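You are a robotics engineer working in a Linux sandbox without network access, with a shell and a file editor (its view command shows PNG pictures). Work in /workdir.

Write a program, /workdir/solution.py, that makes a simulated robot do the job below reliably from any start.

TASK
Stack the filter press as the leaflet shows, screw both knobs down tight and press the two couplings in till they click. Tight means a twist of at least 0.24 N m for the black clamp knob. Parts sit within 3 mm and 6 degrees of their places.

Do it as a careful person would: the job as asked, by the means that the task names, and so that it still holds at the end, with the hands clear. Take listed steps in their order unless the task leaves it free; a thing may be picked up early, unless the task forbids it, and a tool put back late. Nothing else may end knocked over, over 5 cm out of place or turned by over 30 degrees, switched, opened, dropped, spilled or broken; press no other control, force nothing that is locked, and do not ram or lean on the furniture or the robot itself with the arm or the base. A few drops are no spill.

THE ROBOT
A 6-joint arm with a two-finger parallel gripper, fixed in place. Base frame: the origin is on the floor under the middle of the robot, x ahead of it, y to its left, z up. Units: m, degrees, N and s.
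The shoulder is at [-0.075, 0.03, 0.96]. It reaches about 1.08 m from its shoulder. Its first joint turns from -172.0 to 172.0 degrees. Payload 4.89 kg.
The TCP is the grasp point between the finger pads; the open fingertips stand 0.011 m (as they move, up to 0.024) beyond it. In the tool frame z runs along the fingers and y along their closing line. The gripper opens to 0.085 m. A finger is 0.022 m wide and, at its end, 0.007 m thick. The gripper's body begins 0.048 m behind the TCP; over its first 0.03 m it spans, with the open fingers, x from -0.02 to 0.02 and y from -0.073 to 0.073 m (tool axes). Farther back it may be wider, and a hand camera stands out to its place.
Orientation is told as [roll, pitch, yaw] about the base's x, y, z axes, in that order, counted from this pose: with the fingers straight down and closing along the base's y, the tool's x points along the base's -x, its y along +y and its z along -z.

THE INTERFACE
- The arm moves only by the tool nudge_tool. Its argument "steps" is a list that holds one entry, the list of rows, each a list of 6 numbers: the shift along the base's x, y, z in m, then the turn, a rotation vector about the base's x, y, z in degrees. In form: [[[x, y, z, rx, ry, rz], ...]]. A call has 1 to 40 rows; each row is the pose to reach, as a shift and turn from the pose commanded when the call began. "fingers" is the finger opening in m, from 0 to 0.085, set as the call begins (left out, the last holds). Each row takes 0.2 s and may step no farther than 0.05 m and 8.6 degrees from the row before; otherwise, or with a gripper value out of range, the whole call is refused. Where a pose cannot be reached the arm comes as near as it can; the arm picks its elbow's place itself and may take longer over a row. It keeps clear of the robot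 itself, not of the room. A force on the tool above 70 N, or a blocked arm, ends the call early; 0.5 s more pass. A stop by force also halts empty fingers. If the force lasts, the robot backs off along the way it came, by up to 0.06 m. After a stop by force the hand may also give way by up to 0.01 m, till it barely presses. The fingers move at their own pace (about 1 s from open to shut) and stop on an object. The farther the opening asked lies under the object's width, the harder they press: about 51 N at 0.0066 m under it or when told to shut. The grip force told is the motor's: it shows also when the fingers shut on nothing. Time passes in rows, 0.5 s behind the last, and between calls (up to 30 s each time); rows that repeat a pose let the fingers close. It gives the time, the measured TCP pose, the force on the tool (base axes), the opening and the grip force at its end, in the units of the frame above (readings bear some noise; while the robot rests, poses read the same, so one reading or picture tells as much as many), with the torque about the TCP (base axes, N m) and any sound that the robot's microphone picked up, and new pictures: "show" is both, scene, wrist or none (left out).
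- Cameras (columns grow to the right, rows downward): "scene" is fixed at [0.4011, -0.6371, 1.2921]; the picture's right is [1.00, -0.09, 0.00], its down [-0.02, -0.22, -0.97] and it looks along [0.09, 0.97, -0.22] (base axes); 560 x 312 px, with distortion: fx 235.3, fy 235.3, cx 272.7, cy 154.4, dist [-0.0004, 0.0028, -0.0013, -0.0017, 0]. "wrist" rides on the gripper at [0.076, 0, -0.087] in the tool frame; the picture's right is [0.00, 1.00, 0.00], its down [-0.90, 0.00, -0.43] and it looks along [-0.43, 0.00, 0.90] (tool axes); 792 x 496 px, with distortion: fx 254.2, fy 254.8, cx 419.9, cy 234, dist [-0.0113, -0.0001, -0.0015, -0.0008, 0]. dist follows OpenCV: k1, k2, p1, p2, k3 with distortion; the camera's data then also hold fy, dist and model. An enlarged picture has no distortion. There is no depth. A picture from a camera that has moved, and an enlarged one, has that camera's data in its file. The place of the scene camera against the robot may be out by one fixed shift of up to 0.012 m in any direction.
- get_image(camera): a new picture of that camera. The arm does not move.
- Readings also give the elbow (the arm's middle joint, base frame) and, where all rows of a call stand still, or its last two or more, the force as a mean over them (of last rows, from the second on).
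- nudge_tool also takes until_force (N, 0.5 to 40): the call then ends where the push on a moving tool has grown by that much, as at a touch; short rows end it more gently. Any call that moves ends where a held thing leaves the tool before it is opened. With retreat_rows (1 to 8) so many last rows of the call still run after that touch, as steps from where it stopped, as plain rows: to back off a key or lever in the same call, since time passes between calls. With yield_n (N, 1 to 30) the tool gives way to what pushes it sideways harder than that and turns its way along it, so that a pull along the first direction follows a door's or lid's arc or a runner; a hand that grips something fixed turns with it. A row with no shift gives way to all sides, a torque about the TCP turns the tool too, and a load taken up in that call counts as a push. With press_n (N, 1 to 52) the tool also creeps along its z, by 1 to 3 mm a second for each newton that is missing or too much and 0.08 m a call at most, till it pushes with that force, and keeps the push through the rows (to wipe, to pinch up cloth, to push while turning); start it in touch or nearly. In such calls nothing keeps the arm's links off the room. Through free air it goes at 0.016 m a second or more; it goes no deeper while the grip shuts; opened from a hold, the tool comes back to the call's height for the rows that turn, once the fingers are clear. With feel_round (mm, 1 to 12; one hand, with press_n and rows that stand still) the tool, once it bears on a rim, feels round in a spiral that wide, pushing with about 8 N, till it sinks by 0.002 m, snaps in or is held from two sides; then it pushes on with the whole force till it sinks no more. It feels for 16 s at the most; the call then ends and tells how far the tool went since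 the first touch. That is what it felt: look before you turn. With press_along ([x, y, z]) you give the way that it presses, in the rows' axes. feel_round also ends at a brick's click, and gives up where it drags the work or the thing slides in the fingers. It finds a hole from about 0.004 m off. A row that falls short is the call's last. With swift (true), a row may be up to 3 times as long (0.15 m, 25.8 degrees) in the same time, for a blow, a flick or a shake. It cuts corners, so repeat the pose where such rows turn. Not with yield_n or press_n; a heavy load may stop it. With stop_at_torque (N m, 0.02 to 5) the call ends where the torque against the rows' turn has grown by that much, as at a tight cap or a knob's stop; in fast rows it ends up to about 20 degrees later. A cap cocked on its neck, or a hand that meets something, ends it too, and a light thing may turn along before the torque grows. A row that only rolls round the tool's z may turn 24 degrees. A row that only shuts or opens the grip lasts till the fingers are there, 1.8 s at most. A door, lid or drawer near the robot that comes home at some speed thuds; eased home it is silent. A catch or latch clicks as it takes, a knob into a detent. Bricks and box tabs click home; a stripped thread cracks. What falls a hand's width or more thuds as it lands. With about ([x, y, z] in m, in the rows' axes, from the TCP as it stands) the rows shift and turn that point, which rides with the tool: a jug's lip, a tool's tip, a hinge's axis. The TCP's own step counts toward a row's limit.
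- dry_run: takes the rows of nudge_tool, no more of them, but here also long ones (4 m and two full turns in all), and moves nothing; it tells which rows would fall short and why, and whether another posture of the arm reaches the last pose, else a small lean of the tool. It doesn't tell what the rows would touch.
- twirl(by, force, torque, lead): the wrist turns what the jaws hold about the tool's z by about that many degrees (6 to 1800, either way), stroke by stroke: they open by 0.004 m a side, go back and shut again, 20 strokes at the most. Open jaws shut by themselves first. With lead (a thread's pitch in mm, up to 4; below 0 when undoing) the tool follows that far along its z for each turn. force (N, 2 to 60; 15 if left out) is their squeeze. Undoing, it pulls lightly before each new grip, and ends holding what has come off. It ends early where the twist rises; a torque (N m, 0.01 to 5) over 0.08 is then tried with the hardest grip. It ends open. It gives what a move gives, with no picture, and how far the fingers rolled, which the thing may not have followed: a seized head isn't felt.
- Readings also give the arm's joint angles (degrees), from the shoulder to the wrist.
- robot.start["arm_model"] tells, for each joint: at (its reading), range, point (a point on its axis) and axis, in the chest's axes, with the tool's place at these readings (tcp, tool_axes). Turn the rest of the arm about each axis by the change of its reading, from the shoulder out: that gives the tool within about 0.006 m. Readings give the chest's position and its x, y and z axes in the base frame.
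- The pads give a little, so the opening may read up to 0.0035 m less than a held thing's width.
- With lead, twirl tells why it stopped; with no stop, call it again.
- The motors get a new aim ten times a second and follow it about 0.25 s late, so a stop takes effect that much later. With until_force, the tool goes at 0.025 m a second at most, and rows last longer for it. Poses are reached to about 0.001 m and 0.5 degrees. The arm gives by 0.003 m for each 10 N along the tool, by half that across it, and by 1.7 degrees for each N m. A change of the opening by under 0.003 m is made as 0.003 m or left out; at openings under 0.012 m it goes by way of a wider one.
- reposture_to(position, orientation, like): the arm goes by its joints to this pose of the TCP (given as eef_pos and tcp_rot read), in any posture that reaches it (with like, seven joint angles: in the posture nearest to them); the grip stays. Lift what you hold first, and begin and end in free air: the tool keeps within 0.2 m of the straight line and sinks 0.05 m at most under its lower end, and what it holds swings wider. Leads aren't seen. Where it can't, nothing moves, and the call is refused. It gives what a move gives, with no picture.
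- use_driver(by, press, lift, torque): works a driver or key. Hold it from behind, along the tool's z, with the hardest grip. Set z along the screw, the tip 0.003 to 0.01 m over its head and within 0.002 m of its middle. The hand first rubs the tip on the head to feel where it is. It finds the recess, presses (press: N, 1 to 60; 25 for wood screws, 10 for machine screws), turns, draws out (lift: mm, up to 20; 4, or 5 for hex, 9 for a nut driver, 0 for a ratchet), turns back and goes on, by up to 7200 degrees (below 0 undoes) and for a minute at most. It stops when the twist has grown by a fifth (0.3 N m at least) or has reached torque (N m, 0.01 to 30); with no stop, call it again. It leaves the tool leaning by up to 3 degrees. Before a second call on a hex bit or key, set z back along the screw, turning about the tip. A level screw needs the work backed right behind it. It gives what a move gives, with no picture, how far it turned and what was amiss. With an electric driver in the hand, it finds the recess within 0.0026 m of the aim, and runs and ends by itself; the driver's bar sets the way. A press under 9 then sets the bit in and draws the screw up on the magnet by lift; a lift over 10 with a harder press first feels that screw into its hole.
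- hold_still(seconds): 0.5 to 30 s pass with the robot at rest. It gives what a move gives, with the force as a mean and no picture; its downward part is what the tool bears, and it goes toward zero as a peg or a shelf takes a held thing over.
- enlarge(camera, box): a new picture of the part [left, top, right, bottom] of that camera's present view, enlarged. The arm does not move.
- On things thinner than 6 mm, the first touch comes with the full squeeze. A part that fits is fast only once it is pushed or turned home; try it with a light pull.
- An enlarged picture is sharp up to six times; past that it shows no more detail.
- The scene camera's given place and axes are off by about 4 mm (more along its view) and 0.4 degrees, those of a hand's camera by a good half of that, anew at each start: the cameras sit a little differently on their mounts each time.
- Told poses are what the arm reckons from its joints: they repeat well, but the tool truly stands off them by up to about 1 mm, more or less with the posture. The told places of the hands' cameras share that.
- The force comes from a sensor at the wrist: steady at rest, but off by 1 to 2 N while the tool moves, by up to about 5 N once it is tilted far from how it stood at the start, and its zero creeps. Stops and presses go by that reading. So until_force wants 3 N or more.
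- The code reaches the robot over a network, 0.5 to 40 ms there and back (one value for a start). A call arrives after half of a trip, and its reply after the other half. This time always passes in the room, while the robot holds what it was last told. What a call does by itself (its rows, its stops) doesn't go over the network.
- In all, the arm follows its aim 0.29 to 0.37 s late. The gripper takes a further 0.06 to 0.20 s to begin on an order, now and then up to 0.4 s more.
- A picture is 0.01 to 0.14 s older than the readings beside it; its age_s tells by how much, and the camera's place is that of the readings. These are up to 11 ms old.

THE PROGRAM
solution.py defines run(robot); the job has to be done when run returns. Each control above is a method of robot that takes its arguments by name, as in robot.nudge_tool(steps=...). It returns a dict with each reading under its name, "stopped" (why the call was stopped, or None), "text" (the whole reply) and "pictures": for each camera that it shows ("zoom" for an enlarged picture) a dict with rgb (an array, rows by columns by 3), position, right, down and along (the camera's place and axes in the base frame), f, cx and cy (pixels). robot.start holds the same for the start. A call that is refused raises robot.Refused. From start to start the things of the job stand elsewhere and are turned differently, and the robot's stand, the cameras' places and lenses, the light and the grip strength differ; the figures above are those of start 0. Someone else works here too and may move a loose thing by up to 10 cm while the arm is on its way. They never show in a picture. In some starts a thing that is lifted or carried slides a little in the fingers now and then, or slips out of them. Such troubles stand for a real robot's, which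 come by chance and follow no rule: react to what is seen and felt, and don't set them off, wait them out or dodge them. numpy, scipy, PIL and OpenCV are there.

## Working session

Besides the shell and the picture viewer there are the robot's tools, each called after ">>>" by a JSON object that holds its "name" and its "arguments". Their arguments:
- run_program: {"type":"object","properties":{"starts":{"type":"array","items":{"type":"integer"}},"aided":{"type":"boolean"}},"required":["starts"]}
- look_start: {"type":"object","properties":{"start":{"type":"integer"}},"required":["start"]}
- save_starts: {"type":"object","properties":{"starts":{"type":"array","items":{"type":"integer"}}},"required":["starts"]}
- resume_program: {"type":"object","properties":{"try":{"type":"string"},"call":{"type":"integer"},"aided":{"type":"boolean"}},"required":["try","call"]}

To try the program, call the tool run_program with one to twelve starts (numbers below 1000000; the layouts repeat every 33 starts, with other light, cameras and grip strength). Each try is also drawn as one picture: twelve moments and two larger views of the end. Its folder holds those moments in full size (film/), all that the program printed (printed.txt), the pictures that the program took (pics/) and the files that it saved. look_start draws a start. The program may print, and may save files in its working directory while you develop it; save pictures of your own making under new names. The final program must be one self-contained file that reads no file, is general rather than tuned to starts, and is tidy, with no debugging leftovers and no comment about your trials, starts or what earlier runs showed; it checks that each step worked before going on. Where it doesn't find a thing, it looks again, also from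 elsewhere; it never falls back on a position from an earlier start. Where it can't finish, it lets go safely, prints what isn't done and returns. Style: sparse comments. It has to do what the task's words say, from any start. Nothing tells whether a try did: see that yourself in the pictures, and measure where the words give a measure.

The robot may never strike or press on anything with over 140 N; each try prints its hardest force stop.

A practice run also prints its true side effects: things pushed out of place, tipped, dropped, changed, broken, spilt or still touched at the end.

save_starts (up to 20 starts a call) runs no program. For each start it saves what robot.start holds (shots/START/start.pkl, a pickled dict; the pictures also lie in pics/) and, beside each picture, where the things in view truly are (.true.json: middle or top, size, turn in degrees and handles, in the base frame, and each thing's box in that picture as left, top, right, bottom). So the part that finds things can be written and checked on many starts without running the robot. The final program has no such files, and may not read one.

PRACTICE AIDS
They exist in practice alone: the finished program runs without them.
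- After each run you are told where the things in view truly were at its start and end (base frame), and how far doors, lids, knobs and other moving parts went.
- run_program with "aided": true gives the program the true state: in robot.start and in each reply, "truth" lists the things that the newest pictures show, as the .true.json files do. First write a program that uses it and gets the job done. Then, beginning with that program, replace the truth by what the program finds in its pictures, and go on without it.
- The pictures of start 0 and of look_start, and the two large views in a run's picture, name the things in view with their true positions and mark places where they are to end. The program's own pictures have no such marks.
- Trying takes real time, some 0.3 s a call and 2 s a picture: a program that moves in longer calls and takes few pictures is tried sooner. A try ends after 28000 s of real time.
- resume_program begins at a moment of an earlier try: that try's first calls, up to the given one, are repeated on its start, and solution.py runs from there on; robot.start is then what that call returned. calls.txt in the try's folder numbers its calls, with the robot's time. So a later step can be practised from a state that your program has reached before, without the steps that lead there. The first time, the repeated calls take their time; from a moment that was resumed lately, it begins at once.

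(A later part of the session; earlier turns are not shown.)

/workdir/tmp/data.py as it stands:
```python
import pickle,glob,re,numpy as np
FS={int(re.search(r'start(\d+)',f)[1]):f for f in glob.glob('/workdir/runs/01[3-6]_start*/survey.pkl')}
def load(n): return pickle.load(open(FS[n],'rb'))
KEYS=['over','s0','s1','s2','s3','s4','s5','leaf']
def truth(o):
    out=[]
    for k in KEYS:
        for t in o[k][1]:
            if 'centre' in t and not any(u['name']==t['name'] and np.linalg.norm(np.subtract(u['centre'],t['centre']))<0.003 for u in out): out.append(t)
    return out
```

```bash
cd /workdir; head -c 29000 src/f_job.py
```

```text
# ---------------------------------------------------------------- the job

HOVER = 0.05
PLAY = 2.8 * MM
TIGHTENING = 0.42    # N m, with a reserve over the 0.24 asked for
PITCH = 1.25         # mm
# Turn and lean in degrees, shift to the side and distance in m.
CALIBRATION_VIEWS = [(0, 0, 0, 0.2), (0, 0, 0.26, 0.29), (0, 0, -0.26, 0.29), (90, 0, 0.2, 0.29), (90, 0, 0, 0.2),
                     (45, 0, 0, 0.09), (135, 0, 0, 0.09), (135, 0, 0, 0.2), (90, -25, 0, 0.17), (0, -30, 0, 0.15),
                     (0, 20, 0, 0.15), (-90, -25, 0, 0.17), (-135, 0, 0, 0.2), (-135, 0, 0, 0.09), (-45, 0, 0, 0.09)]


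class Job:
    def __init__(self, robot):
        self.robot, self.arm = robot, Arm(robot)
        self.floor = 0.74    # a first guess at the bench's height; calibrate() measures it
        self.press = self.ground = None
        self.bounds = None   # the room between the walls, for looking round
        self.leaflets, self.loose, self.views = [], [], []
        self.failed = []     # the hand's poses in grasps that went wrong
        self.suspect = None  # the part of the latest such grasp
        self.held = None     # the part in the fingers, in tool axes
        self.placed = None   # the part that is on the press but not yet home
        self.head_shift = np.zeros(3)   # how the head plate has used its play on the rods
        self.step = self.surveys = 0

    # ------------------------------------------------------------ what is where

    def seat(self, step):
        shift = self.head_shift * (RECIPE[step] is RED)
        return Thing(RECIPE[step], nudged(self.press.pose @ seat_in_press(step), shift))

    def assembly(self, steps=None):
        return [self.press] + [self.seat(i) for i in range(self.step if steps is None else steps)]

    def room(self, without=None, wary=False):
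        loose = [thing for thing in self.loose + [self.placed] if thing and thing is not without]
        return Room(self.ground, self.assembly() + self.leaflets + loose, wary)

    def outlook(self, azimuth, radius, height, lean):
        position = self.arm.hub * [1, 1, 0] + radius * heading(azimuth) + (self.floor + height) * UP
        return tool_pose(position, azimuth + np.pi, lean)

    def look(self):
        view = self.arm.look()
        view.load = [self.held.carried(view.tool)] if self.held else []
        return view

    def can_look_from(self, pose):
        return self.arm.reaches(pose) and self.bounds.clearance(self.arm.body(pose, WIDE_OPEN)) >= 14 * MM

    def look_from(self, pose):
        if self.bounds:
            self.travel(pose, self.bounds)
        else:
            self.arm.follow([pose])
        if not self.held and self.arm.opening < 0.08:
            self.arm.fingers(WIDE_OPEN)
        return self.look()

    def spot_press(self, views, centre, half):
        def fitted(pose):
            pose = nudged(pose, (self.floor - pose[2, 3]) * UP)
            stack = [Thing(RECIPE[i], pose @ seat_in_press(i)) for i in range(self.step)]
            return fit(Thing(PRESS, pose), views, FLAT, 10 * MM, stack)

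        found = [fitted(self.press.pose)] if self.press else []
        if not found or found[0].quality < 0.6:
            found += [fitted(base.pose) for base in recognise(BASE, 3, views, centre, half, self.floor, lifts=(0,))]
        found = [press for press in found if press.quality > PRESS.match]
        self.press = max(found, key=QUALITY, default=self.press)
        return bool(found)

    def find_press(self):
        for azimuth, lean in np.array([(10, -8), (-10, 0), (25, 0), (-35, -8), (40, -8)]) * DEG:
            view = self.look_from(self.outlook(azimuth, 0.5, 0.53, lean))
            if self.spot_press([view], self.arm.hub + 0.75 * heading(azimuth), 0.65):
                return view
        raise Trouble('the press is not in sight')

    def views_round(self, plate):
        towards = bearing(self.arm.hub - plate.middle)
        poses = [tool_pose(plate.middle, towards + turn * DEG, lean * DEG) @ frame((-0.025, side, -distance))
                 for turn, lean, side, distance in CALIBRATION_VIEWS]
        return [pose for pose in poses if self.can_look_from(pose)]

    def calibrate(self):
        """Looks at one plate from all round to learn how the camera sits and how high the bench is."""
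        arm, self.bounds = self.arm, None
        views = [self.find_press()]
        views.append(self.look_from(self.outlook(bearing(self.press.middle - arm.hub), 0.52, 0.5, 0)))
        self.spot_press(views[1:], self.press.middle, 0.25)
        self.bounds = Room(Ground(self.press.middle, self.floor).fence(views, arm.hub), self.assembly())
        plates = [plate for kind in (BLUE, YELLOW)
                  for plate in recognise(kind, 3, views[1:], self.press.middle, 0.5, self.floor, lifts=(0,))]
        if not plates:
            raise Trouble('no plate is in sight')
        spot = apply(self.press.pose, (-0.15, 0, 0))
        plate = max(plates, key=lambda plate: len(self.views_round(plate)) - 20 * norm(plate.middle - spot))
        views, mount = [], arm.mount.copy()
        for pose in self.views_round(plate):
            views.append(arm.zoom(self.look_from(pose), plate.cloud))
            views[-1].remount(mount)
            plate = fit(plate, views, LEVEL, 10 * MM, mount=mount if len(views) > 1 else None)
        if plate.quality < 0.75 or len(views) < 9:
            raise Trouble('the views of the plate do not agree')
        arm.mount, self.floor = mount, plate.pose[2, 3]
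        self.ground = Ground(self.press.middle, self.floor)

    def survey(self):
        """Finds all that is left on the bench; each survey looks from somewhat other places."""
        azimuth = bearing(self.press.middle - self.arm.hub) + (0, 9, -9)[self.surveys % 3] * DEG
        height = (0.36, 0.32)[self.surveys % 2]
        self.surveys += 1
        poses = [self.outlook(azimuth + turn * DEG, radius, height, lean * DEG)
                 for turn, radius, lean in ((-24, 0.52, 8), (0, 0.52, 8), (27, 0.52, 8),
                                            (25, 0.76, -8), (0, 0.76, -8), (-22, 0.76, -8))]
        views = [self.look_from(pose) for pose in poses if self.can_look_from(pose)]
        if not self.spot_press(views, self.press.middle, 0.25):
            self.find_press()
            raise Trouble('the press is not where it was')
        assembly, behind = self.assembly(), apply(self.press.pose, (0.2, 0, 0))
        self.leaflets = recognise(LEAFLET, 1, views, behind, 0.3, self.floor, assembly, lifts=(0,))
        standing, left = assembly + self.leaflets, RECIPE[self.step + bool(self.held):]
        self.loose = [thing.settled(self.floor) for kind in dict.fromkeys(left) for thing in
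                      recognise(kind, left.count(kind), views, self.press.middle, 0.55, self.floor, standing)
                      if thing.quality > kind.match + 0.05]
        self.views = views
        self.ground.carve(views, standing + self.loose, self.arm.hub)

    def missing(self):
        left = RECIPE[self.step:]
        return [kind for kind in dict.fromkeys(left)
                if left.count(kind) > sum(thing.kind is kind for thing in self.loose)]

    def inspect(self, guess, known):
        """Looks at a rough match again, enlarged and from up to three places; the part, or None."""
        views = [view for view in self.views if view.sees(guess.cloud, known).mean() > 0.5]
        views.sort(key=lambda view: norm(view.eye - guess.middle))
        around = np.r_[guess.cloud - 8 * MM, guess.cloud + 8 * MM]
        zooms = [self.arm.zoom(self.look_from(view.tool), around) for view in views[:3]]
        seen = tumble(guess, zooms, self.floor, known, 0.08) if zooms else None
        return seen and seen.settled(self.floor, 2 * MM)

    def check_doubtful(self):
        """Inspects parts that match poorly or have just been missed; returns those that lie otherwise."""
        strays, suspect, self.suspect = [], self.suspect, None
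        for thing in list(self.loose):
            missed = suspect and suspect.kind is thing.kind and norm(suspect.middle - thing.middle) < 0.03
            if missed or thing.quality < thing.kind.match + 0.1:
                others = [other for other in self.loose if other is not thing]
                seen = self.inspect(thing, self.assembly() + self.leaflets + others)
                if seen and not seen.same_as(thing, 4 * MM):
                    strays.append(seen)
                    self.loose = others + [seen]
                elif missed and not seen:
                    self.loose = others
        return strays

    def find_missing(self):
        """Searches the survey's pictures for parts that have fallen awkwardly."""
        strays = []
        for kind in self.missing():
            known = self.assembly() + self.leaflets + self.loose
            guesses = rummage(kind, self.views, self.press.middle, self.floor, known)
            found = list(islice(filter(None, (self.inspect(guess, known) for guess in guesses)), 1))
            strays += found
            self.loose += found
        return strays

    def measure(self, thing, view, slack, blockers, reach=3 * MM):
        """Fits a thing in an enlarged picture; None if it is not about where it was thought to be."""
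        zoom = self.arm.zoom(view, thing.cloud)
        thing = fit(thing, [zoom], slack, reach, blockers)
        if thing.quality > thing.kind.match and coloured_right(thing, [view], blockers, shaded=True):
            return thing
        return None

    def measure_press(self, view):
        press = self.measure(self.press, view, FLAT, self.assembly()[1:], 5 * MM)
        if not press:
            raise Trouble('the press is not where it was')
        self.press = press

    def measure_held(self, strict=True):
        kind, view = self.held.kind, self.look()
        zoom = self.arm.zoom(view, view.load[0].cloud).in_tool_axes()
        slack = HELD * [kind is not SLEEVE, 1, 1, 1, 0.1 if kind.form == 'coupling' else 1, 1]
        held = max((fit(self.held, [zoom], slack, reach) for reach in (2 * MM, 7 * MM)), key=QUALITY)
        if held.quality > 0.5:
            self.held = held
        elif strict:
            raise Trouble(f'the {kind.name} is not in the fingers as it should be')
        return view

    # ------------------------------------------------------------ taking and putting down

    def travel(self, goal, room=None):
        load = self.held.cloud if self.held else np.zeros((0, 3))
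        self.arm.follow(plan_route(self.arm, room or self.room(), self.arm.aim, goal, self.arm.opening, load))

    def carry(self, goal):
        """Carries the held part low over the bench to a free place near goal, then up and over."""
        arm, room = self.arm, self.room()
        places = room.open_places(0.07)
        ways = 2 * norm(places - goal[:3, 3], axis=1) + norm(places - arm.aim[:3, 3], axis=1)
        for place in places[np.argsort(ways)[:30]]:
            low = nudged(goal, place + 0.04 * UP - self.held.carried(goal).pose[:3, 3])
            if arm.reaches(low) and room.clearance(arm.body(low, arm.opening)) >= 14 * MM:
                self.travel(low)
                break
        self.travel(goal)

    def lower(self, goal, force=6):
        """Goes down to goal, feeling its way; tells by how much a touch stopped it short."""
        touched = self.arm.steer(goal, 5 * MM, until_force=force)
        return self.arm.pose[2, 3] - goal[2, 3] if touched else 0.0

    def bear_down(self, unloaded, force, done):
        """Builds up a downward push in small steps, giving way sideways, unless done() ends it."""
        for _ in range(40):
            push = self.arm.force - unloaded
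            if done() or push[2] > force - 2 and norm(push[:2]) < 1.5:
                return
            step = np.r_[0.15 * push[:2], np.clip(0.3 * (push[2] - force), -1.5, 1.5)]
            self.arm.line(nudged(self.arm.aim, step * MM))

    def grasp_for(self, thing):
        """Near an askew or missed part, the grasp keeps clear of all that has ever stood there if it can."""
        wary = thing.askew > DEG or any(norm(pose[:3, 3] - thing.middle) < 0.04 for pose in self.failed)
        grasps = (plan_grasp(self.arm, self.room(thing, wary), thing, failed=self.failed)
                  for wary in [True] * wary + [False])
        return next(filter(None, grasps), None)

    def choose(self, kind):
        options = [(self.grasp_for(thing), thing) for thing in self.loose if thing.kind is kind]
        if not any(grasp for grasp, _ in options):
            raise Trouble(f'no {kind.name} is in sight and within reach')
        return min((option for option in options if option[0]), key=lambda option: option[0].cost)[1]

    def grip(self, kind, grasp, pose):
        arm = self.arm
        # A thin pad that lies on something is only caught with the fingertips on that surface.
        skim = 9 * MM * (kind in PADS and grasp.height > -2 * MM)
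        opening = grasp.width + 8 * MM if skim else grasp.opening
        arm.steer(nudged(pose, 0.035 * grasp.up), fingers=opening)
        arm.steer(nudged(pose, 0.03 * grasp.up))
        short = self.lower(nudged(pose, -skim * grasp.up))
        if short > skim + (7 * MM if kind in PADS and not skim else 3 * MM):
            raise Trouble(f'something is in the way of the {kind.name}')
        if skim:
            arm.steer(nudged(arm.pose, (fingertip(grasp.width) - fingertip(opening)) * grasp.up))
        elif short:
            arm.rise(1 * MM)
        arm.fingers(grasp.width - (3 * MM if kind in PADS else 5 * MM))
        if abs(arm.opening - grasp.width) > 4.5 * MM or arm.reply['grasp_force'] < 5:
            raise Trouble(f'the fingers missed the {kind.name}')

    def pick_up(self, thing):
        """Takes a loose part; tells whether it can go into the press as it is now held."""
        arm, kind, grasp = self.arm, thing.kind, self.grasp_for(thing)
        if not grasp:
            raise Trouble(f'the {kind.name} is out of reach')
        arm.fingers(min(grasp.width + 30 * MM, WIDE_OPEN))
        self.failed.append(grasp.pose)
        self.suspect = thing
        self.travel(nudged(grasp.pose, HOVER * UP))
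        slack = FLAT if kind.form != 'plate' else FREE if thing.askew > DEG else LEVEL
        seen = self.measure(thing, self.look(), slack, self.assembly(), 5 * MM)
        if not seen:
            raise Trouble(f'the {kind.name} is not where it was')
        self.grip(kind, grasp, seen.pose @ inv(thing.pose) @ grasp.pose)
        self.loose.remove(thing)
        self.held = seen.carried(inv(arm.pose))
        by_the_rods = norm((seen.middle - self.press.middle)[:2]) < 0.1 and seen.middle[2] > self.floor + 0.03
        over_the_rods = self.floor + (ROD_TOP + 10) * MM - seen.cloud[:, 2].min()
        arm.rise(max(HOVER, over_the_rods * by_the_rods), 10 * MM)
        self.measure_held()
        self.failed.pop()
        self.suspect = None
        return grasp.direct

    def release(self):
        self.arm.fingers(min(self.arm.opening + 14 * MM, WIDE_OPEN))
        self.held = None

    def put_down(self):
        """Sets the held part on a free place from which it can be taken well."""
        arm, kind = self.arm, self.held.kind
        pose, part = plan_rest(arm, self.room(), self.held, arm.aim)
        planned = self.held
        self.travel(nudged(pose, 0.03 * UP))
        self.measure_held(strict=False)
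        slid = self.held.carried(pose).middle - planned.carried(pose).middle
        short = self.lower(nudged(pose, -1 * MM * UP - slid), force=4)
        self.release()
        arm.rise(HOVER)
        self.loose.append(part)
        if short > 5 * MM:
            raise Trouble(f'the {kind.name} may not lie flat')

    def fenced_in(self, thing):
        """Tells whether the stack would make a part that is still easy to take hard to take."""
        if norm(thing.middle - self.press.middle) > 0.2:
            return False
        later = Room(self.ground, self.assembly(RECIPE.index(thing.kind)) + self.leaflets)
        now, then = self.grasp_for(thing), plan_grasp(self.arm, later, thing)
        return now and (not then or then.cost > now.cost + 5)

    # ------------------------------------------------------------ fitting

    def over_press(self, azimuth, shift=(0, 0, 0)):
        position = apply(self.press.pose, (ROD_TOP * MM + HOVER) * UP + shift)
        return tool_pose(position, azimuth) @ frame((-0.04, 0, 0))

    def aligned(self, seat, height):
        """The tool's pose that holds the part this high over its seat."""
        def turned(yaw):
            return nudged(seat.pose, height * UP, yaw * UP) @ inv(self.held.pose)

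        if seat.kind.form == 'plate':
            return min(turned(0), turned(np.pi), key=lambda pose: abs(self.arm.joints(pose)[5] - 0.3))
        return turned(bearing(-self.press.pose[:, 0]) - bearing(turned(0)[:, 0]))

    def find_seat(self):
        """The next part's seat, measured anew."""
        view = self.look()
        self.measure_press(view)
        if RECIPE[self.step].form == 'coupling':
            head = self.seat(RECIPE.index(HEAD))
            seen = self.measure(head, view, LEVEL, self.assembly()[len(STACK) + 1:])
            if seen:
                self.head_shift = np.clip(seen.middle - head.middle, -1 * MM, 1 * MM) * [1, 1, 0]
        return self.seat(self.step)

    def thread_on(self, seat, mouth):
        """Leads the held plate or sleeve down as far as the hand has room; tells whether it is on."""
        arm, end = self.arm, 2 * MM
        room, hand = Room(self.ground, self.assembly()), hand_cloud(round(arm.opening / MM))
        while seat.kind.form == 'plate' and room.clearance(apply(self.aligned(seat, end - MM), hand)) < 2 * MM:
            end += MM
        short = self.lower(self.aligned(seat, end))
        for _ in range(3):
            if 5 * MM < short < mouth - end - 8 * MM:
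                short = self.lower(nudged(arm.pose, -short * UP), force=9)
        return mouth - end - short > 8 * MM

    def depth(self, seat, mouth):
        return mouth + seat.pose[2, 3] - self.held.carried(self.arm.pose).pose[2, 3]

    def set_on_thread(self, seat, mouth):
        """Seats the held knob on its rod's tip, free of side load; tells whether it is there."""
        unloaded = self.arm.force
        self.lower(self.aligned(seat, mouth - 7 * MM))
        self.bear_down(unloaded, 4.5, lambda: self.depth(seat, mouth) > 8 * MM)
        return 1.5 * MM < self.depth(seat, mouth) < 8 * MM

    def plug_in(self, seat, mouth, feel):
        """Pushes the held coupling in till it stands firmly; tells whether it does."""
        arm = self.arm
        arm.fingers(seat.kind.width - 8 * MM)
        unloaded = arm.force
        self.lower(self.aligned(seat, mouth - 6 * MM), force=4)
        if self.depth(seat, mouth) < -3 * MM:
            return False
        if feel:
            arm.send([arm.aim] * 2, press_n=9, press_along=[0, 0, -1], feel_round=3)
        self.bear_down(unloaded, 25, lambda: self.depth(seat, mouth) > 5.2 * MM)
        arm.line(arm.pose)
        self.measure_held(strict=False)
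        return self.depth(seat, mouth) > 3.2 * MM and self.held.carried(arm.pose).tilt < 6 * DEG

    def insert(self):
        """Brings the held part onto its rods or into its socket."""
        arm, kind, seat = self.arm, self.held.kind, self.seat(self.step)
        plugs = kind.form == 'coupling'
        mouth = STEM * MM if plugs else self.floor + ROD_TOP * MM - seat.pose[2, 3]
        azimuth = bearing(self.aligned(seat, 0)[:, 0])
        lookout = self.over_press(azimuth, (-0.07 * (kind.form == 'plate' or kind is GREEN), 0, 0))
        enter = self.set_on_thread if kind is KNOB else self.thread_on
        for attempt in range(6):
            if attempt:
                self.travel(lookout)
                seat = self.find_seat()
            (self.travel if attempt else self.carry)(self.aligned(seat, mouth + 20 * MM))
            press = fit(self.press, [self.measure_held()], FLAT, 5 * MM, self.assembly()[1:])
            if attempt or plugs or press.quality > 0.5 and press.same_as(self.press, 1.5 * MM):
                for gap in (8 * MM, 4 * MM):
                    arm.steer(self.aligned(seat, mouth + gap), 5 * MM)
                if self.plug_in(seat, mouth, feel=attempt > 1) if plugs else enter(seat, mouth):
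                    self.placed = self.held.carried(arm.pose)
                    return
                arm.rise(15 * MM, 5 * MM)
        raise Trouble(f'the {kind.name} does not go into its place')

    def tighten(self):
        """Turns the knob between the fingers until it takes the tightening twist."""
        self.held = None
        for _ in range(5):
            self.arm.reply = self.robot.twirl(by=1080, force=15, torque=TIGHTENING, lead=PITCH)
            self.arm.aim = self.arm.pose
            if 'rose to the torque asked for' in self.arm.reply['text']:
                return
            if self.arm.opening < KNOB.width / 2:
                break
        raise Trouble('the knob does not get tight')

    def retighten(self, knob):
        grasp = plan_grasp(self.arm, Room(self.ground, self.assembly(len(STACK)) + self.leaflets), knob, True)
        if not grasp:
            raise Trouble('the knob is out of reach')
        self.travel(nudged(grasp.pose, 0.03 * UP))
        self.arm.steer(nudged(grasp.pose, 0.025 * UP), fingers=grasp.opening)
        if self.lower(grasp.pose) > 3 * MM:
            raise Trouble('something is in the way of the knob')
        self.tighten()
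        self.arm.rise(0.03)

    def click_in(self, seat):
        """Presses a coupling with the shut fingers; tells how far it then stands out, if it is there."""
        arm = self.arm
        top = apply(seat.pose, (seat.kind.height + fingertip(0)) * UP)
        home = tool_pose(top, bearing(-self.press.pose[:, 0 if seat.kind is GREEN else 1]))
        self.travel(nudged(home, HOVER * UP))
        arm.fingers(0)
        arm.steer(nudged(home, 16 * MM * UP))
        unloaded, height = arm.force, None
        if self.lower(nudged(home, -8 * MM * UP)):
            try:
                self.bear_down(unloaded, 62, lambda: arm.clicked or arm.pose[2, 3] < top[2] + 0.5 * MM)
            except Trouble:
                if not arm.clicked:
                    raise
            height = arm.pose[2, 3] - top[2]
        arm.line(nudged(home, HOVER * UP), 10 * MM)
        return height

    def sight(self, seat):
        """The part as it is seen over its seat, or None."""
        view, kind = self.look(), seat.kind
        zoom = self.arm.zoom(view, np.r_[seat.cloud, seat.cloud + 10 * MM * UP])
        guesses = [Thing(kind, nudged(seat.pose, lift * MM * UP, turn * DEG * UP))
                   for lift, turn in (product((0, 4, 8), (0, 10, 20)) if kind is KNOB else [(0, 0)])]
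        seen = max((fit(guess, [zoom], LEVEL, 3 * MM, self.assembly()) for guess in guesses), key=QUALITY)
        if (seen.quality > kind.match and norm((seen.middle - seat.middle)[:2]) < PLAY
                and coloured_right(seen, [view], self.assembly(), shaded=True)):
            return seen
        return None

    def finish(self, tight=False):
        """Sees the part on the press home; tells whether there is one."""
        kind = RECIPE[self.step]
        azimuth = bearing(self.arm.aim[:, 0] if kind.form == 'plate' else -self.press.pose[:, 0])
        for _ in range(3):
            self.travel(self.over_press(azimuth))
            self.arm.fingers(WIDE_OPEN)
            self.placed, seat = None, self.find_seat()
            if kind.form == 'coupling':
                self.placed = seat.carried(frame(STEM * MM * UP))
                height = self.click_in(seat)
            else:
                self.placed = self.sight(seat)
                height = self.placed and (self.placed.middle - seat.middle)[2]
            play = 1.8 * MM if kind.form == 'coupling' else PLAY
            if height is None or height < play and (tight or kind is not KNOB):
                self.step, self.placed = self.step + (height is not None), None
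                return height is not None
            if kind is KNOB:
                self.retighten(self.placed)
                tight = True
        raise Trouble(f'the {kind.name} does not come home')

    def fetch(self, kind):
        thing = self.choose(kind)
        for _ in range(4):
            if self.pick_up(thing):
                return
            self.put_down()
            thing = self.loose[-1]
        raise Trouble(f'the {kind.name} cannot be taken well')

    def fit_next(self):
        arm, kind = self.arm, RECIPE[self.step]
        self.fetch(kind)
        self.insert()
        if kind is KNOB:
            self.tighten()
        else:
            self.release()
        if kind.form == 'coupling':
            arm.line(arm.aim @ frame((0, 0, -0.04)), 10 * MM)
        else:
            arm.line(lifted(arm, arm.aim, self.floor + ROD_TOP * MM + HOVER)[0])
        if not self.finish(tight=True):
            raise Trouble(f'the {kind.name} is not in its place')
        if kind is KNOB and RECIPE[self.step] is not KNOB:
            self.retighten(self.seat(self.step - 2))

    # ------------------------------------------------------------ the whole

    def back_off(self):
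        """Opens fingers that hold nothing, and goes straight up."""
        arm = self.arm
        arm.send([arm.aim] * 4)
        if arm.reply['grasp_force'] < 5 or arm.opening < 3 * MM:
            self.held = None
        if not self.held:
            arm.fingers(min(arm.opening + 10 * MM, WIDE_OPEN))
        arm.line(lifted(arm, arm.aim, self.floor + ROD_TOP * MM + HOVER)[0], 15 * MM)

    def take_stock(self):
        self.back_off()
        if not self.ground:
            self.calibrate()
        self.survey()
        if self.held:
            self.put_down()
        strays = self.check_doubtful()
        if RECIPE[self.step] in self.missing():
            self.finish()
        strays += self.find_missing()
        if strays:
            self.ground.carve(self.views, self.assembly() + self.leaflets + self.loose, self.arm.hub)
        for thing in strays + [thing for thing in self.loose if thing not in strays and self.fenced_in(thing)]:
            self.pick_up(thing)
            self.put_down()

    def work(self):
        troubles = []
        while self.step < len(RECIPE) and troubles.count(self.step) < 10:
            try:
                self.take_stock()
                while self.step < len(RECIPE):
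                    self.fit_next()
            except (Trouble, self.robot.Refused) as trouble:
                print('Trouble:', trouble)
                troubles.append(self.step)

    def withdraw(self):
        self.back_off()
        if self.held:
            self.put_down()
        self.arm.follow(lifted(self.arm, self.arm.aim, self.floor + 0.36))


def run(robot):
    job = Job(robot)
    job.work()
    try:
        job.withdraw()
    except (Trouble, robot.Refused) as trouble:
        print('Trouble:', trouble)
    left = [kind.name for kind in RECIPE[job.step:]]
    print('Not fitted: ' + ', '.join(left) if left else 'The filter press is assembled.')
```

```bash
cd /workdir; tail -c +29001 src/f_job.py; cat tmp/dbg.py tmp/inj.py
```

```text
# ======== practice logging (not part of the final file)
import pickle, time, os, traceback, sys
np.set_printoptions(precision=2, suppress=True, linewidth=200)
NAMES={'blue drain plate':BLUE,'yellow spacer frame':YELLOW,'white filter pad':WHITE_PAD,'black filter pad':BLACK_PAD,'brown filter pad':BROWN_PAD,'steel head plate':HEAD,'white sleeve':SLEEVE,'black clamp knob':KNOB,'red inlet coupling':RED,'green outlet coupling':GREEN}
LOG=open('log.txt','w'); SAVE=True; VERBOSE=False
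def log(*a): print(*a,file=LOG,flush=True)
class Spy:
    def __init__(s,robot): s.r=robot; s.start=robot.start; s.Refused=robot.Refused; s.n=0; s.truth=[]; s.recent=[]; s.seen=[]; s.surveyed=[]; s.t=0; s.pic=None; s.job=None
    def __getattr__(s,name):
        def call(**kw):
            r=getattr(s.r,name)(**kw); s.n+=1; s.t=r.get('t',s.t)
            if r.get('truth'):
                s.truth=r['truth']; s.recent=(s.recent+[s.truth])[-6:]; s.seen=list({(u['name'],tuple(u['centre'])):{k:v for k,v in u.items() if k in('name','centre','size','yaw','turn','tilt')} for T in s.recent for u in T if u['name'] in NAMES and 'centre' in u}.values())
            if name in('get_image','enlarge'): s.pic=(s.n,next(iter(r['pictures'].values())))
            heard=[l for l in r['text'].split('\n') if 'heard' in l]
            if r.get('stopped') or heard or VERBOSE and 'eef_pos' in r or name=='twirl' or 'out of reach' in r['text']:
                log(f'      #{s.n} {name} stop={str(r.get("stopped"))[:70]} {heard} p={r["eef_pos"]} F={r["ft_force"]} open={r["opening"]}', [l for l in r['text'].split('\n') if 'roll' in l or 'turn' in l] if name=='twirl' else '')
            return r
        return call
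def terr(job,t):
    c=[(norm(np.array(u['centre'])-t.middle),u) for u in job.robot.truth if NAMES.get(u['name']) is t.kind and 'centre' in u]
    if not c: return ''
    u=min(c,key=lambda x:x[0])[1]; return f"err {(t.middle-u['centre'])*1e3}"
def wrapm(name,after=None):
    f=getattr(Job,name)
    def g(self,*a,**k):
        before=dict(held=self.held,press=self.press,t0=time.process_time())
        r=f(self,*a,**k)
        log(f'#{self.robot.n} t{self.robot.t:.0f} s{self.step} {name}', after(self,r,before,*a) if after else '')
        return r
    setattr(Job,name,g)
def missing(j):
    known=j.loose+j.assembly()[1:]; j.robot.surveyed=j.robot.seen
    return ''.join(f"\n   UNKNOWN {u}" for u in j.robot.seen if not any(t.kind is NAMES[u['name']] and norm(t.middle-u['centre'])<0.005 for t in known))
def delta(a,b): return f'd={(b[:3,3]-a[:3,3])*1e3} r={turn_between(a,b)/DEG}'
wrapm('calibrate',lambda j,r,b:f'floor {j.floor:.4f} mount {j.arm.mount[:3,3]*1e3}')
wrapm('survey',lambda j,r,b:f'cpu {time.process_time()-b["t0"]:.0f} leaflets {[round(float(l.quality),2) for l in j.leaflets]} loose {len(j.loose)}/{len(RECIPE)-j.step} '+' '.join(f'{t.kind.name[:3]}{t.quality:.2f}' for t in j.loose)+missing(j))
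wrapm('pick_up',lambda j,r,b,t:f'{t.kind.name} direct={r} opening={j.arm.opening} F={j.arm.reply["grasp_force"]} lean={np.degrees(np.arccos(-j.arm.aim[2,2])):.0f} askew={t.askew/DEG:.0f}')
wrapm('lower',lambda j,r,b,g,*_:f'short {r*1e3:.1f} F={j.arm.force} {delta(g,j.arm.pose)}')
for m in ('put_down','insert','tighten','retighten'): wrapm(m)
for m in ('click_in','plug_in','set_on_thread'): wrapm(m,lambda j,r,*_:r)
wrapm('sight',lambda j,r,b,seat:(f'q{r.quality:.2f} off {(r.middle-seat.middle)*1e3} '+terr(j,r) if r else 'NONE')+' seat '+terr(j,seat))
wrapm('bear_down',lambda j,r,b,u,f,d:f'{f} push {j.arm.force-u}')
def describe(j,t): return f'{t.kind.name} q{t.quality:.2f} tilt {t.tilt/DEG:.0f} at {t.middle*1e3} '+min((f"err {(t.middle-u['centre'])*1e3} true tilt {u['tilt']}" for u in j.robot.surveyed if NAMES[u['name']] is t.kind and norm(t.middle-u['centre'])<0.02),default='FALSE')
wrapm('inspect',lambda j,r,b,g,k:describe(j,g)+' -> '+(describe(j,r) if r else 'NONE'))
_missing=Job.find_missing
def find_missing(j):
    m=j.missing(); t0=time.process_time(); checkpoint(j); r=_missing(j)
    if m: log(f'#{j.robot.n} STRAYS missing {[k.name for k in m]} cpu {time.process_time()-t0:.0f} found {len(r)}')
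    return r
Job.find_missing=find_missing
_grip=Job.grip
def grip(j,kind,g,pose):
    if not g.direct or g.cost>3: log(f'#{j.robot.n} grasp cost {g.cost:.1f} w{g.width*1e3:.0f} h{g.height*1e3:.1f} lean {np.degrees(np.arccos(-g.pose[2,2]))*np.sign(g.pose[2,0]):.0f}')
    try: _grip(j,kind,g,pose)
    except Trouble: log(f'   opening {j.arm.opening} F {j.arm.reply["grasp_force"]}'); raise
Job.grip=grip
def held_after(j,r,b):
    if SAVE: pickle.dump((j.robot.pic[1],j.arm.pose,j.arm.opening,j.arm.mount,j.held.kind.name,b['held'].pose,j.held.pose,j.robot.truth),open(f'held{j.robot.n:04d}.pkl','wb'))
    return f'{j.held.kind.name} q{j.held.quality:.2f} {delta(b["held"].pose,j.held.pose)} '+terr(j,j.held.carried(j.arm.pose))
wrapm('measure_held',held_after)
_measure=Job.measure
def measure(self,thing,view,slack,blockers,reach=3*MM):
    r=_measure(self,thing,view,slack,blockers,reach)
    if r is None or SAVE>1: pickle.dump((self.robot.pic[1],self.arm.pose,self.arm.opening,self.arm.mount,thing.kind.name,thing.pose,[(b.kind.name,b.pose) for b in blockers],self.robot.truth,view.image.astype(np.uint8),None,view.focal,view.centre,view.distortion),open(f'meas{self.robot.n:04d}.pkl','wb'))
    log(f'#{self.robot.n}   measure {thing.kind.name}', 'NONE' if r is None else f'q{r.quality:.2f} {delta(thing.pose,r.pose)} '+terr(self,r))
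    return r
Job.measure=measure
KINDS={k.name:k for k in RECIPE+[PRESS,LEAFLET]}
def pack(t): return t and (t.kind.name,t.pose,t.quality)
def unpack(t): return t and Thing(KINDS[t[0]],t[1],t[2])
def checkpoint(j):
    g=j.ground
    if not g: return
    pickle.dump(dict(floor=j.floor,mount=j.arm.mount,aim=j.arm.aim,step=j.step,press=pack(j.press),leaflets=[pack(t) for t in j.leaflets],loose=[pack(t) for t in j.loose],held=pack(j.held),ground=(g.low,g.floor,g.heights.astype(np.float16),g.racks,g.fixtures),placed=pack(j.placed),n=j.robot.n,bounds=j.bounds.ground.heights.astype(np.float16),start={k:j.robot.start[k] for k in ('arm_model','chest position')}),open(f'state{j.robot.n:04d}.pkl','wb'))
def hook(name):
    f=getattr(Job,name)
    def g(self,*a):
        checkpoint(self); log(f'--- #{self.robot.n} {name} {self.step} {RECIPE[self.step].name}')
        try: return f(self,*a)
        except Trouble as e: log('TROUBLE',e); raise
    setattr(Job,name,g)
hook('fit_next'); hook('take_stock')
RESUME=None
def resume(spy,f,first):
    d=pickle.load(open(f,'rb')); real=spy.start; spy.start=dict(real,**d['start'],pictures={'wrist':dict(right=[1,0,0],down=[0,1,0],along=[0,0,1],position=[0,0,0])})
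    j=Job(spy); spy.n=d['n']; j.floor=d['floor']; j.arm.mount=d['mount']; j.arm.aim=d['aim']; j.step=d['step']; j.press=unpack(d['press']); j.held=unpack(d['held'])
    j.leaflets=[unpack(t) for t in d['leaflets']]; j.loose=[unpack(t) for t in d['loose']]; g=j.ground=Ground(np.zeros(3),0); g.low,g.floor,h,*r=d['ground']; g.heights=np.float32(h)[:699,:699]; g.racks=r[0] if r else g.racks; g.fixtures=r[1] if len(r)>1 else g.heights; j.placed=unpack(d.get('placed'))
    w=Ground(np.zeros(3),j.floor); w.low=g.low; w.heights=np.float32(d['bounds']) if 'bounds' in d else w.heights+0.03; j.bounds=Room(w,[j.press])
    first(j)
def onward(j):
    f=j.take_stock
    def skip(): j.take_stock=f
    j.take_stock=skip; j.work(); j.withdraw()
def stock(j): j.work(); j.withdraw()
_run=run
def run(robot):
    spy=Spy(robot); t=time.time()
    try: resume(spy,*RESUME) if RESUME else _run(spy)
    except BaseException: log(traceback.format_exc()); print(traceback.format_exc()[-600:])
    log('end',spy.n,spy.t,time.time()-t)
# practice: lets go of parts on purpose, to exercise the recovery
def arm_injection(FROM,P):
    rng=np.random.default_rng(); st=dict(left=None,done=set(),job=None)
    _fetch=Job.fetch
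    def fetch(j,kind):
        st['left']=None; _fetch(j,kind); st['job']=j
        if j.step>=FROM and j.step not in st['done'] and rng.random()<P: st['left']=int(rng.integers(0,26)); st['done'].add(j.step)
    Job.fetch=fetch
    def follow(arm,stations):
        poses=[]
        for a,b in zip([arm.aim]+stations,stations):
            if not np.allclose(a,b): poses+=arm.sweep(a,b)+[b]
        if st['left'] is not None and st['job'].held:
            if st['left']<len(poses):
                n=st['left']; st['left']=None
                arm.send(poses[:n] or [arm.aim]); j=st['job']; t=j.held.carried(arm.pose)
                log(f'#{j.robot.n} INJECT {t.kind.name} at press frame {apply(inv(j.press.pose),t.middle)*1e3}')
                arm.send(poses[n:n+3],fingers=min(arm.opening+0.012,0.085)); raise Trouble('injected drop')
            st['left']-=len(poses)
        arm.send(poses or [arm.aim])
    Arm.follow=follow
_run2=run
def run(robot):
    mode=MODES.get(tuple(robot.start['eef_pos']),MODES.get(None))
    if mode: arm_injection(*mode)
    _run2(robot)
```

```bash
cd /workdir; ls runs | tail -15; grep -n "sight" runs/036_start32/log.txt | tail -12; grep -n "sight" runs/036_start27/log.txt | tail -12;  grep -n "sight" runs/036_start31/log.txt | tail -12; grep -h " s1[01] sight" runs/035_start*/log.txt | head -30
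```

```text
035_start24
035_start25
035_start8
036_start1
036_start10
036_start13
036_start14
036_start15
036_start20
036_start27
036_start28
036_start29
036_start30
036_start31
036_start32
277:#864 t1504 s10 sight q0.65 off [-0.19 -1.74  4.83] err [ 0.1  -2.06  5.66] seat err [ 0.29 -0.32  0.83]
279:#870 t1507 s10 sight q0.64 off [-0.16 -1.7   5.05] err [-0.11 -2.09  5.88] seat err [ 0.05 -0.39  0.83]
281:#876 t1510 s10 sight q0.65 off [-0.2  -1.75  5.08] err [-0.11 -2.1   5.91] seat err [ 0.09 -0.35  0.83]
296:#927 t1614 s10 sight q0.67 off [-0.1  -1.76  5.09] err [-0.22 -2.16  5.92] seat err [-0.12 -0.4   0.83]
298:#933 t1617 s10 sight q0.67 off [-0.1  -1.79  5.11] err [-0.26 -2.12  5.94] seat err [-0.16 -0.33  0.83]
300:#939 t1620 s10 sight q0.65 off [-0.11 -1.83  5.22] err [-0.25 -2.15  6.05] seat err [-0.15 -0.32  0.83]
307:#960 t1662 s10 sight q0.69 off [-0.04 -1.81  5.25] err [-0.24 -2.08  6.09] seat err [-0.2  -0.26  0.83]
309:#966 t1665 s10 sight q0.65 off [-0.11 -1.86  5.21] err [-0.29 -1.99  6.04] seat err [-0.19 -0.14  0.83]
311:#972 t1668 s10 sight q0.65 off [-0.08 -1.84  5.13] err [-0.28 -1.97  5.97] seat err [-0.21 -0.12  0.83]
319:#999 t1714 s10 sight q0.63 off [-0.06 -1.77  5.06] err [-0.25 -2.25  5.89] seat err [-0.19 -0.48  0.83]
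321:#1005 t1717 s10 sight q0.66 off [-0.09 -1.85  5.23] err [-0.25 -2.22  6.06] seat err [-0.16 -0.37  0.83]
323:#1011 t1720 s10 sight q0.64 off [-0.11 -1.82  5.14] err [-0.24 -2.18  5.97] seat err [-0.13 -0.36  0.83]
181:#557 t842 s10 sight q0.88 off [-0.03 -1.36  3.03] err [ 0.2  -1.64  3.56] seat err [ 0.23 -0.28  0.53]
183:#563 t845 s10 sight q0.90 off [ 0.03 -1.43  2.92] err [-0.14 -1.77  3.46] seat err [-0.17 -0.34  0.53]
185:#569 t848 s10 sight q0.88 off [ 0.04 -1.43  2.95] err [-0.13 -1.77  3.49] seat err [-0.18 -0.34  0.53]
191:#590 t890 s10 sight q0.93 off [-0.01 -1.28  3.08] err [ 0.09 -1.63  3.61] seat err [ 0.1  -0.35  0.53]
193:#596 t892 s10 sight q0.90 off [ 0.03 -1.29  2.94] err [-0.11 -1.7   3.47] seat err [-0.14 -0.41  0.53]
195:#602 t895 s10 sight q0.93 off [ 0.03 -1.33  2.95] err [-0.11 -1.7   3.48] seat err [-0.15 -0.37  0.53]
217:#652 t977 s10 sight q0.64 off [ 0.17 -1.75  5.11] err [-0.86 -1.34  5.65] seat err [-1.03  0.41  0.53]
219:#658 t980 s10 sight q0.66 off [ 0.15 -1.74  4.89] err [-0.9  -0.95  5.42] seat err [-1.05  0.79  0.53]
221:#664 t982 s10 sight q0.65 off [ 0.19 -1.77  5.14] err [-0.89 -1.01  5.67] seat err [-1.08  0.75  0.53]
228:#685 t1027 s10 sight q0.64 off [ 0.12 -1.66  5.26] err [-0.68 -0.96  5.79] seat err [-0.8   0.69  0.53]
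230:#691 t1030 s10 sight q0.64 off [ 0.19 -1.76  5.49] err [-0.65 -0.91  6.03] seat err [-0.85  0.85  0.53]
232:#697 t1033 s10 sight q0.65 off [ 0.19 -1.69  5.22] err [-0.66 -0.84  5.76] seat err [-0.85  0.86  0.53]
110:#337 t512 s8 sight q1.00 off [ 0.12 -0.06 -0.75] err [ 0.7  -0.28  0.11] seat err [ 0.58 -0.22  0.87]
120:#363 t545 s9 sight q0.96 off [ 0.29 -0.3  -2.6 ] err [ 0.56 -0.54 -1.73] seat err [ 0.27 -0.24  0.87]
139:#418 t640 s10 sight q0.81 off [ 0.6  -1.45  2.48] err [-0.26 -1.77  3.34] seat err [-0.85 -0.32  0.87]
161:#475 t733 s11 sight q0.79 off [-1.61 -0.05  2.99] err [-1.65  0.08  3.85] seat err [-0.04  0.13  0.87]
163:#481 t736 s11 sight q0.76 off [-1.67 -0.09  3.07] err [-1.71  0.08  3.93] seat err [-0.03  0.17  0.87]
165:#487 t738 s11 sight q0.74 off [-1.66 -0.06  3.06] err [-1.68 -0.02  3.93] seat err [-0.02  0.05  0.87]
171:#508 t780 s11 sight q0.78 off [-1.4  -0.1   3.18] err [-1.89  0.13  4.05] seat err [-0.48  0.23  0.87]
173:#514 t783 s11 sight q0.78 off [-1.61 -0.15  3.12] err [-1.81  0.2   3.99] seat err [-0.2   0.35  0.87]
175:#520 t786 s11 sight q0.75 off [-1.61 -0.18  3.14] err [-1.84  0.21  4.  ] seat err [-0.23  0.39  0.87]
181:#541 t829 s11 sight q0.76 off [-1.43 -0.05  2.79] err [-1.45 -0.15  3.66] seat err [-0.03 -0.09  0.87]
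208:#600 t1104 s12 sight q0.91 off [-0.44 -0.43  0.51] err [-0.26 -0.44  0.87] seat err [ 0.18 -0.01  0.37]
233:#646 t1331 s13 sight q0.80 off [-1.18 -0.24  0.59] err [-0.74  0.09  0.95] seat err [0.43 0.33 0.37]
#495 t870 s10 sight q0.91 off [ 0.49 -0.48 -0.15] err [ 0.16 -0.46  0.49] seat err [-0.33  0.01  0.64]
#538 t932 s11 sight q0.87 off [-0.77 -0.27 -0.07] err [-0.24  0.48  0.57] seat err [0.53 0.75 0.64]
#723 t1440 s10 sight NONE seat err [-134.23  118.17  124.6 ]
#744 t1495 s10 sight NONE seat err [-134.3   118.33  124.6 ]
#823 t1685 s10 sight q1.00 off [-0.57  0.03 -0.05] err [ 0.05 -0.72  0.55] seat err [ 0.62 -0.75  0.6 ]
#896 t1803 s11 sight q0.96 off [-0.02  0.19 -0.01] err [-0.54 -0.13  0.59] seat err [-0.52 -0.32  0.6 ]
#414 t629 s10 sight q0.99 off [-0.09 -0.52 -0.13] err [-0.41  0.24  0.59] seat err [-0.31  0.76  0.72]
#449 t694 s11 sight NONE seat err [-64.1  -62.92   0.72]
#470 t749 s11 sight NONE seat err [-63.87 -63.02   0.72]
#491 t802 s11 sight NONE seat err [-63.84 -62.71   0.72]
#512 t857 s11 sight NONE seat err [-63.84 -63.12   0.72]
#533 t908 s11 sight NONE seat err [-64.19 -62.95   0.72]
#576 t979 s11 sight q0.85 off [-0.32  0.91  0.01] err [-0.28 -0.08  0.73] seat err [ 0.03 -0.99  0.72]
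#393 t636 s10 sight NONE seat err [-164.56  294.39  122.56]
#419 t688 s10 sight q0.94 off [ 0.12  0.46 -0.18] err [-0.57 -0.08  1.38] seat err [-0.69 -0.54  1.56]
#440 t730 s11 sight NONE seat err [ -0.07 -90.38   1.56]
#461 t801 s11 sight NONE seat err [ -0.24 -90.48   1.56]
#551 t961 s11 sight q0.93 off [ 0.14  0.58 -0.12] err [-0.85  0.02  1.44] seat err [-1.   -0.56  1.56]
#533 t1003 s10 sight q0.96 off [-0.3   0.19 -0.16] err [-0.04 -0.04  0.7 ] seat err [ 0.26 -0.23  0.87]
#578 t1074 s11 sight q0.90 off [ 0.01  0.19 -0.02] err [0.25 0.19 0.85] seat err [ 0.24 -0.    0.87]
#425 t739 s10 sight q0.95 off [0.55 0.22 0.1 ] err [-1.1  -0.32  0.55] seat err [-1.64 -0.54  0.45]
#451 t775 s11 sight q0.88 off [0.22 0.29 0.15] err [-0.74  0.88  0.59] seat err [-0.97  0.59  0.45]
#485 t847 s10 sight q0.94 off [-0.18 -0.39 -0.42] err [ 0.22 -0.2   0.59] seat err [0.4  0.19 1.01]
#511 t884 s11 sight q0.92 off [-0.16  0.64 -0.39] err [0.09 0.36 0.63] seat err [ 0.24 -0.28  1.01]
#443 t754 s10 sight NONE seat err [-50.69 167.87 124.64]
#469 t802 s10 sight q0.99 off [ 0.25 -0.12 -0.2 ] err [-0.44 -0.21  0.44] seat err [-0.69 -0.1   0.64]
#490 t844 s11 sight NONE seat err [ 62.78 -63.67   0.64]
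#560 t971 s11 sight NONE seat err [ 63.03 -63.85   0.64]
#581 t1026 s11 sight NONE seat err [ 62.78 -63.93   0.64]
#602 t1081 s11 sight NONE seat err [ 63.13 -64.04   0.64]
```

```bash
cd /workdir; cat runs/036_start29/log.txt | head -40; cat runs/036_start29/printed.txt | tail; ls runs/036_start29 runs/036_start29/pics | head -70; cat tmp/H.py tmp/Y.py tmp/S.py
```

```text
--- #0 take_stock 0 blue plate
TROUBLE the views of the plate do not agree
--- #52 take_stock 0 blue plate
TROUBLE the views of the plate do not agree
--- #104 take_stock 0 blue plate
TROUBLE the views of the plate do not agree
--- #156 take_stock 0 blue plate
TROUBLE the views of the plate do not agree
--- #208 take_stock 0 blue plate
TROUBLE the views of the plate do not agree
--- #260 take_stock 0 blue plate
TROUBLE the views of the plate do not agree
--- #312 take_stock 0 blue plate
TROUBLE the views of the plate do not agree
--- #364 take_stock 0 blue plate
TROUBLE the views of the plate do not agree
--- #416 take_stock 0 blue plate
TROUBLE the views of the plate do not agree
--- #468 take_stock 0 blue plate
TROUBLE the views of the plate do not agree
end 524 742.8 702.3687734603882
Trouble: the views of the plate do not agree
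Trouble: the views of the plate do not agree
Trouble: the views of the plate do not agree
Trouble: the views of the plate do not agree
Trouble: the views of the plate do not agree
Trouble: the views of the plate do not agree
Trouble: the views of the plate do not agree
Trouble: the views of the plate do not agree
Trouble: the views of the plate do not agree
Not fitted: blue plate, white pad, yellow frame, blue plate, black pad, yellow frame, blue plate, brown pad, yellow frame, head plate, sleeve, sleeve, knob, knob, green coupling, red coupling
runs/036_start29:
calls.txt
film
film.png
log.txt
pics
printed.txt
solution.py

runs/036_start29/pics:
000_scene.json
000_scene.png
000_wrist.json
000_wrist.png
006_wrist.json
006_wrist.png
008_wrist.json
008_wrist.png
011_wrist.json
011_wrist.png
012_zoom.json
012_zoom.png
014_wrist.json
014_wrist.png
015_zoom.json
015_zoom.png
018_wrist.json
018_wrist.png
019_zoom.json
019_zoom.png
021_wrist.json
021_wrist.png
022_zoom.json
022_zoom.png
025_wrist.json
025_wrist.png
026_zoom.json
026_zoom.png
028_wrist.json
028_wrist.png
029_zoom.json
029_zoom.png
032_wrist.json
032_wrist.png
033_zoom.json
033_zoom.png
035_wrist.json
035_wrist.png
036_zoom.json
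036_zoom.png
039_wrist.json
039_wrist.png
040_zoom.json
040_zoom.png
042_wrist.json
042_wrist.png
043_zoom.json
043_zoom.png
046_wrist.json
046_wrist.png
047_zoom.json
047_zoom.png
049_wrist.json
049_wrist.png
050_zoom.json
050_zoom.png
053_wrist.json
053_wrist.png
054_zoom.json
054_zoom.png
import sys; sys.path.insert(0,'/workdir/tmp')
from S import *
K={k.name:k for k in RECIPE+[PRESS,LEAFLET]}
def held(f):
    pic,pose,op,mount,name,before,after,truth=pickle.load(open(f,'rb'))
    return View(pic,pose,op,mount),Thing(K[name],before),Thing(K[name],after),truth
def meas(f):
    pic,pose,op,mount,name,guess,bl,truth,im,told,focal,centre,dist=pickle.load(open(f,'rb'))
    z=View(pic,pose,op,mount); w=copy(z); w.image=np.float32(im); w.told=told; w.focal=focal; w.centre=centre; w.distortion=dist; w.size=np.array(im.shape[1::-1]); w.remount(mount); w.tone=w.bench_tone()
    return z,w,Thing(K[name],guess),[Thing(K[a],b) for a,b in bl],truth
def show(ims,cols=3,w=520):
    ims=[cv2.resize(i,(w,int(w*.626)),interpolation=cv2.INTER_AREA) for i in ims]
    while len(ims)%cols: ims.append(ims[0]*0)
    cv2.imwrite('/workdir/tmp/m.png',np.vstack([np.hstack(ims[i:i+cols]) for i in range(0,len(ims),cols)])[...,::-1])
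def meas2(f):
    pic,pose,op,mount,name,guess,bl,truth,im,told,focal,centre,dist=pickle.load(open(f,'rb'))
    z=View(pic,pose,op,mount); w=copy(z); w.image=np.float32(im); w.focal=focal; w.centre=centre; w.distortion=dist; w.size=np.array(im.shape[1::-1]); w.tone=w.bench_tone()
    return z,w,Thing(K[name],guess),[Thing(K[a],b) for a,b in bl],truth
class R: pass
def state(f):
    d=pickle.load(open(f,'rb')); un=lambda t:t and Thing(K[t[0]],t[1],t[2]); r=R()
    T=d['aim']; rot=Rotation.from_matrix(T[:3,:3]@np.diag([-1.,1,-1])).as_euler('xyz',degrees=True)
    r.start=dict(d['start'],eef_pos=T[:3,3],tcp_rot=rot,opening=0.085,pictures={'wrist':dict(right=[1,0,0],down=[0,1,0],along=[0,0,1],position=[0,0,0])})
    j=Job(r); j.floor=d['floor']; j.arm.mount=d['mount']; j.step=d['step']; j.press=un(d['press']); j.held=un(d['held']); j.leaflets=[un(t) for t in d['leaflets']]; j.loose=[un(t) for t in d['loose']]
    g=j.ground=Ground(np.zeros(3),0); g.low,g.floor,h,*r=d['ground']; g.heights=np.float32(h)[:699,:699]; g.racks=r[0] if r else g.racks; g.fixtures=r[1] if len(r)>1 else g.heights; return j
import json
from PIL import Image
def pic(run,name):
    d=json.load(open(f'/workdir/runs/{run}/pics/{name}.json')); d['rgb']=np.array(Image.open(f'/workdir/runs/{run}/pics/{name}.png').convert('RGB')); return d
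TOLD=frame((0.076,0,-0.087))@frame(turn=Rotation.from_matrix(np.c_[[0,1,0],[-0.9026,0,-0.4304],[-0.4304,0,0.9026]]).as_rotvec())
def pview(run,name,mount,opening=0.085):
    d=pic(run,name); return View(d,toldof(d)@inv(TOLD),opening,mount)
import sys,os,re,ast; sys.path.insert(0,'/workdir/tmp')
from H import *
def surveys(run):
    """all surveys of a run: call, step, unknown truths"""
    out=[]; L=open(f'/workdir/runs/{run}/log.txt').read().split('\n')
    for i,l in enumerate(L):
        m=re.match(r'#(\d+) t\d+ s(\d+) survey',l)
        if m:
            u=[]; k=i+1
            while L[k].strip().startswith('UNKNOWN'): u.append(ast.literal_eval(L[k].strip()[8:])); k+=1
            out.append((int(m[1]),int(m[2]),u))
    return out
def scene(run,call):
    st=sorted(glob.glob(f'/workdir/runs/{run}/state*.pkl')); before=[f for f in st if int(f[-8:-4])<call]
    j=state(before[-1] if before else st[0]); j.placed=None
    names=sorted((f[:-4] for f in os.listdir(f'/workdir/runs/{run}/pics') if f.endswith('wrist.png')),key=lambda s:int(s.split('_')[0]))
    z=[json.load(open(f'/workdir/runs/{run}/pics/{n}.json'))['position'][2] for n in names]
    ends=[i for i in range(12,len(z)) if min(z[i-5:i+1])>1.13 and (i+1==len(z) or z[i+1]<1.13 or False)]
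    groups=[]; i=12
    while i+6<=len(z):
        if min(z[i:i+6])>1.13 and np.ptp(z[i:i+6])<0.04: groups.append(names[i:i+6]); i+=6
        else: i+=1
    calls=[c for c,_,_ in surveys(run)]; assert len(calls)==len(groups),(len(calls),len(groups))
    names=groups[calls.index(call)]
    j.views=[pview(run,n,j.arm.mount) for n in names]; j.names=names; j.held=None
    return j
OFF=1
def crops(views,things,at,half=0.075,size=250):
    out=[]
    for v in views:
        c=v.project(at); r=half*v.focal[0]/norm(at-v.eye); s=size/(2*r)
        M=np.array([[s,0,size/2-s*c[0]],[0,s,size/2-s*c[1]]])
        im=cv2.warpAffine(v.image,M,(size,size),flags=cv2.INTER_CUBIC).clip(0,255).astype(np.uint8)
        for t in things:
            P=apply(t.pose,t.kind.solid.edges(apply(inv(t.pose),v.eye))[0]); P=P[v.sees(P)]
            for u in v.project(P)*s+M[:,2]: cv2.circle(im,tuple(np.round(u*16).astype(int).tolist()),10,(255,0,255),-1,cv2.LINE_AA,4)
        out.append(im)
    return np.hstack(out)
def sheet(rows): cv2.imwrite('/workdir/tmp/m.png',np.vstack(rows)[...,::-1])
import glob,sys,time,pickle
exec(compile(''.join(open(f).read() for f in sorted(glob.glob('/workdir/src/*.py'))),'SRC','exec'))
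from data import *
np.set_printoptions(precision=4,suppress=True,linewidth=170)
NAMES={'blue drain plate':BLUE,'yellow spacer frame':YELLOW,'white filter pad':WHITE_PAD,'black filter pad':BLACK_PAD,'brown filter pad':BROWN_PAD,'steel head plate':HEAD,'white sleeve':SLEEVE,'black clamp knob':KNOB,'red inlet coupling':RED,'green outlet coupling':GREEN}
def toolof(p,rot):
    T=frame(p); T[:3,:3]=Rotation.from_euler('xyz',rot,degrees=True).as_matrix()@np.diag([-1.,1,-1]); return T
def toldof(p): return frame(p['position'],Rotation.from_matrix(np.c_[p['right'],p['down'],p['along']]).as_rotvec())
def viewof(o,k,m=frame()): T=toolof(o[k][2],o[k][3]); return View(o[k][0],T,0.085,inv(T)@toldof(o[k][0])@m)
def overlay(view,things,scale=2,im=None):
    im=cv2.resize(view.image,None,fx=scale,fy=scale,interpolation=cv2.INTER_CUBIC).clip(0,255).astype(np.uint8)
    for t in things:
        P=apply(t.pose,t.kind.solid.edges(apply(inv(t.pose),view.eye))[0]); P=P[view.sees(P)]
        for u in (view.project(P)+.5)*scale-.5: cv2.circle(im,tuple(np.round(u*16).astype(int).tolist()),10,(255,0,255),-1,cv2.LINE_AA,4)
    return im
MOUNTS=pickle.load(open('/workdir/tmp/mounts.pkl','rb'))
def cview(o,k,n): return viewof(o,k,MOUNTS[n])
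```

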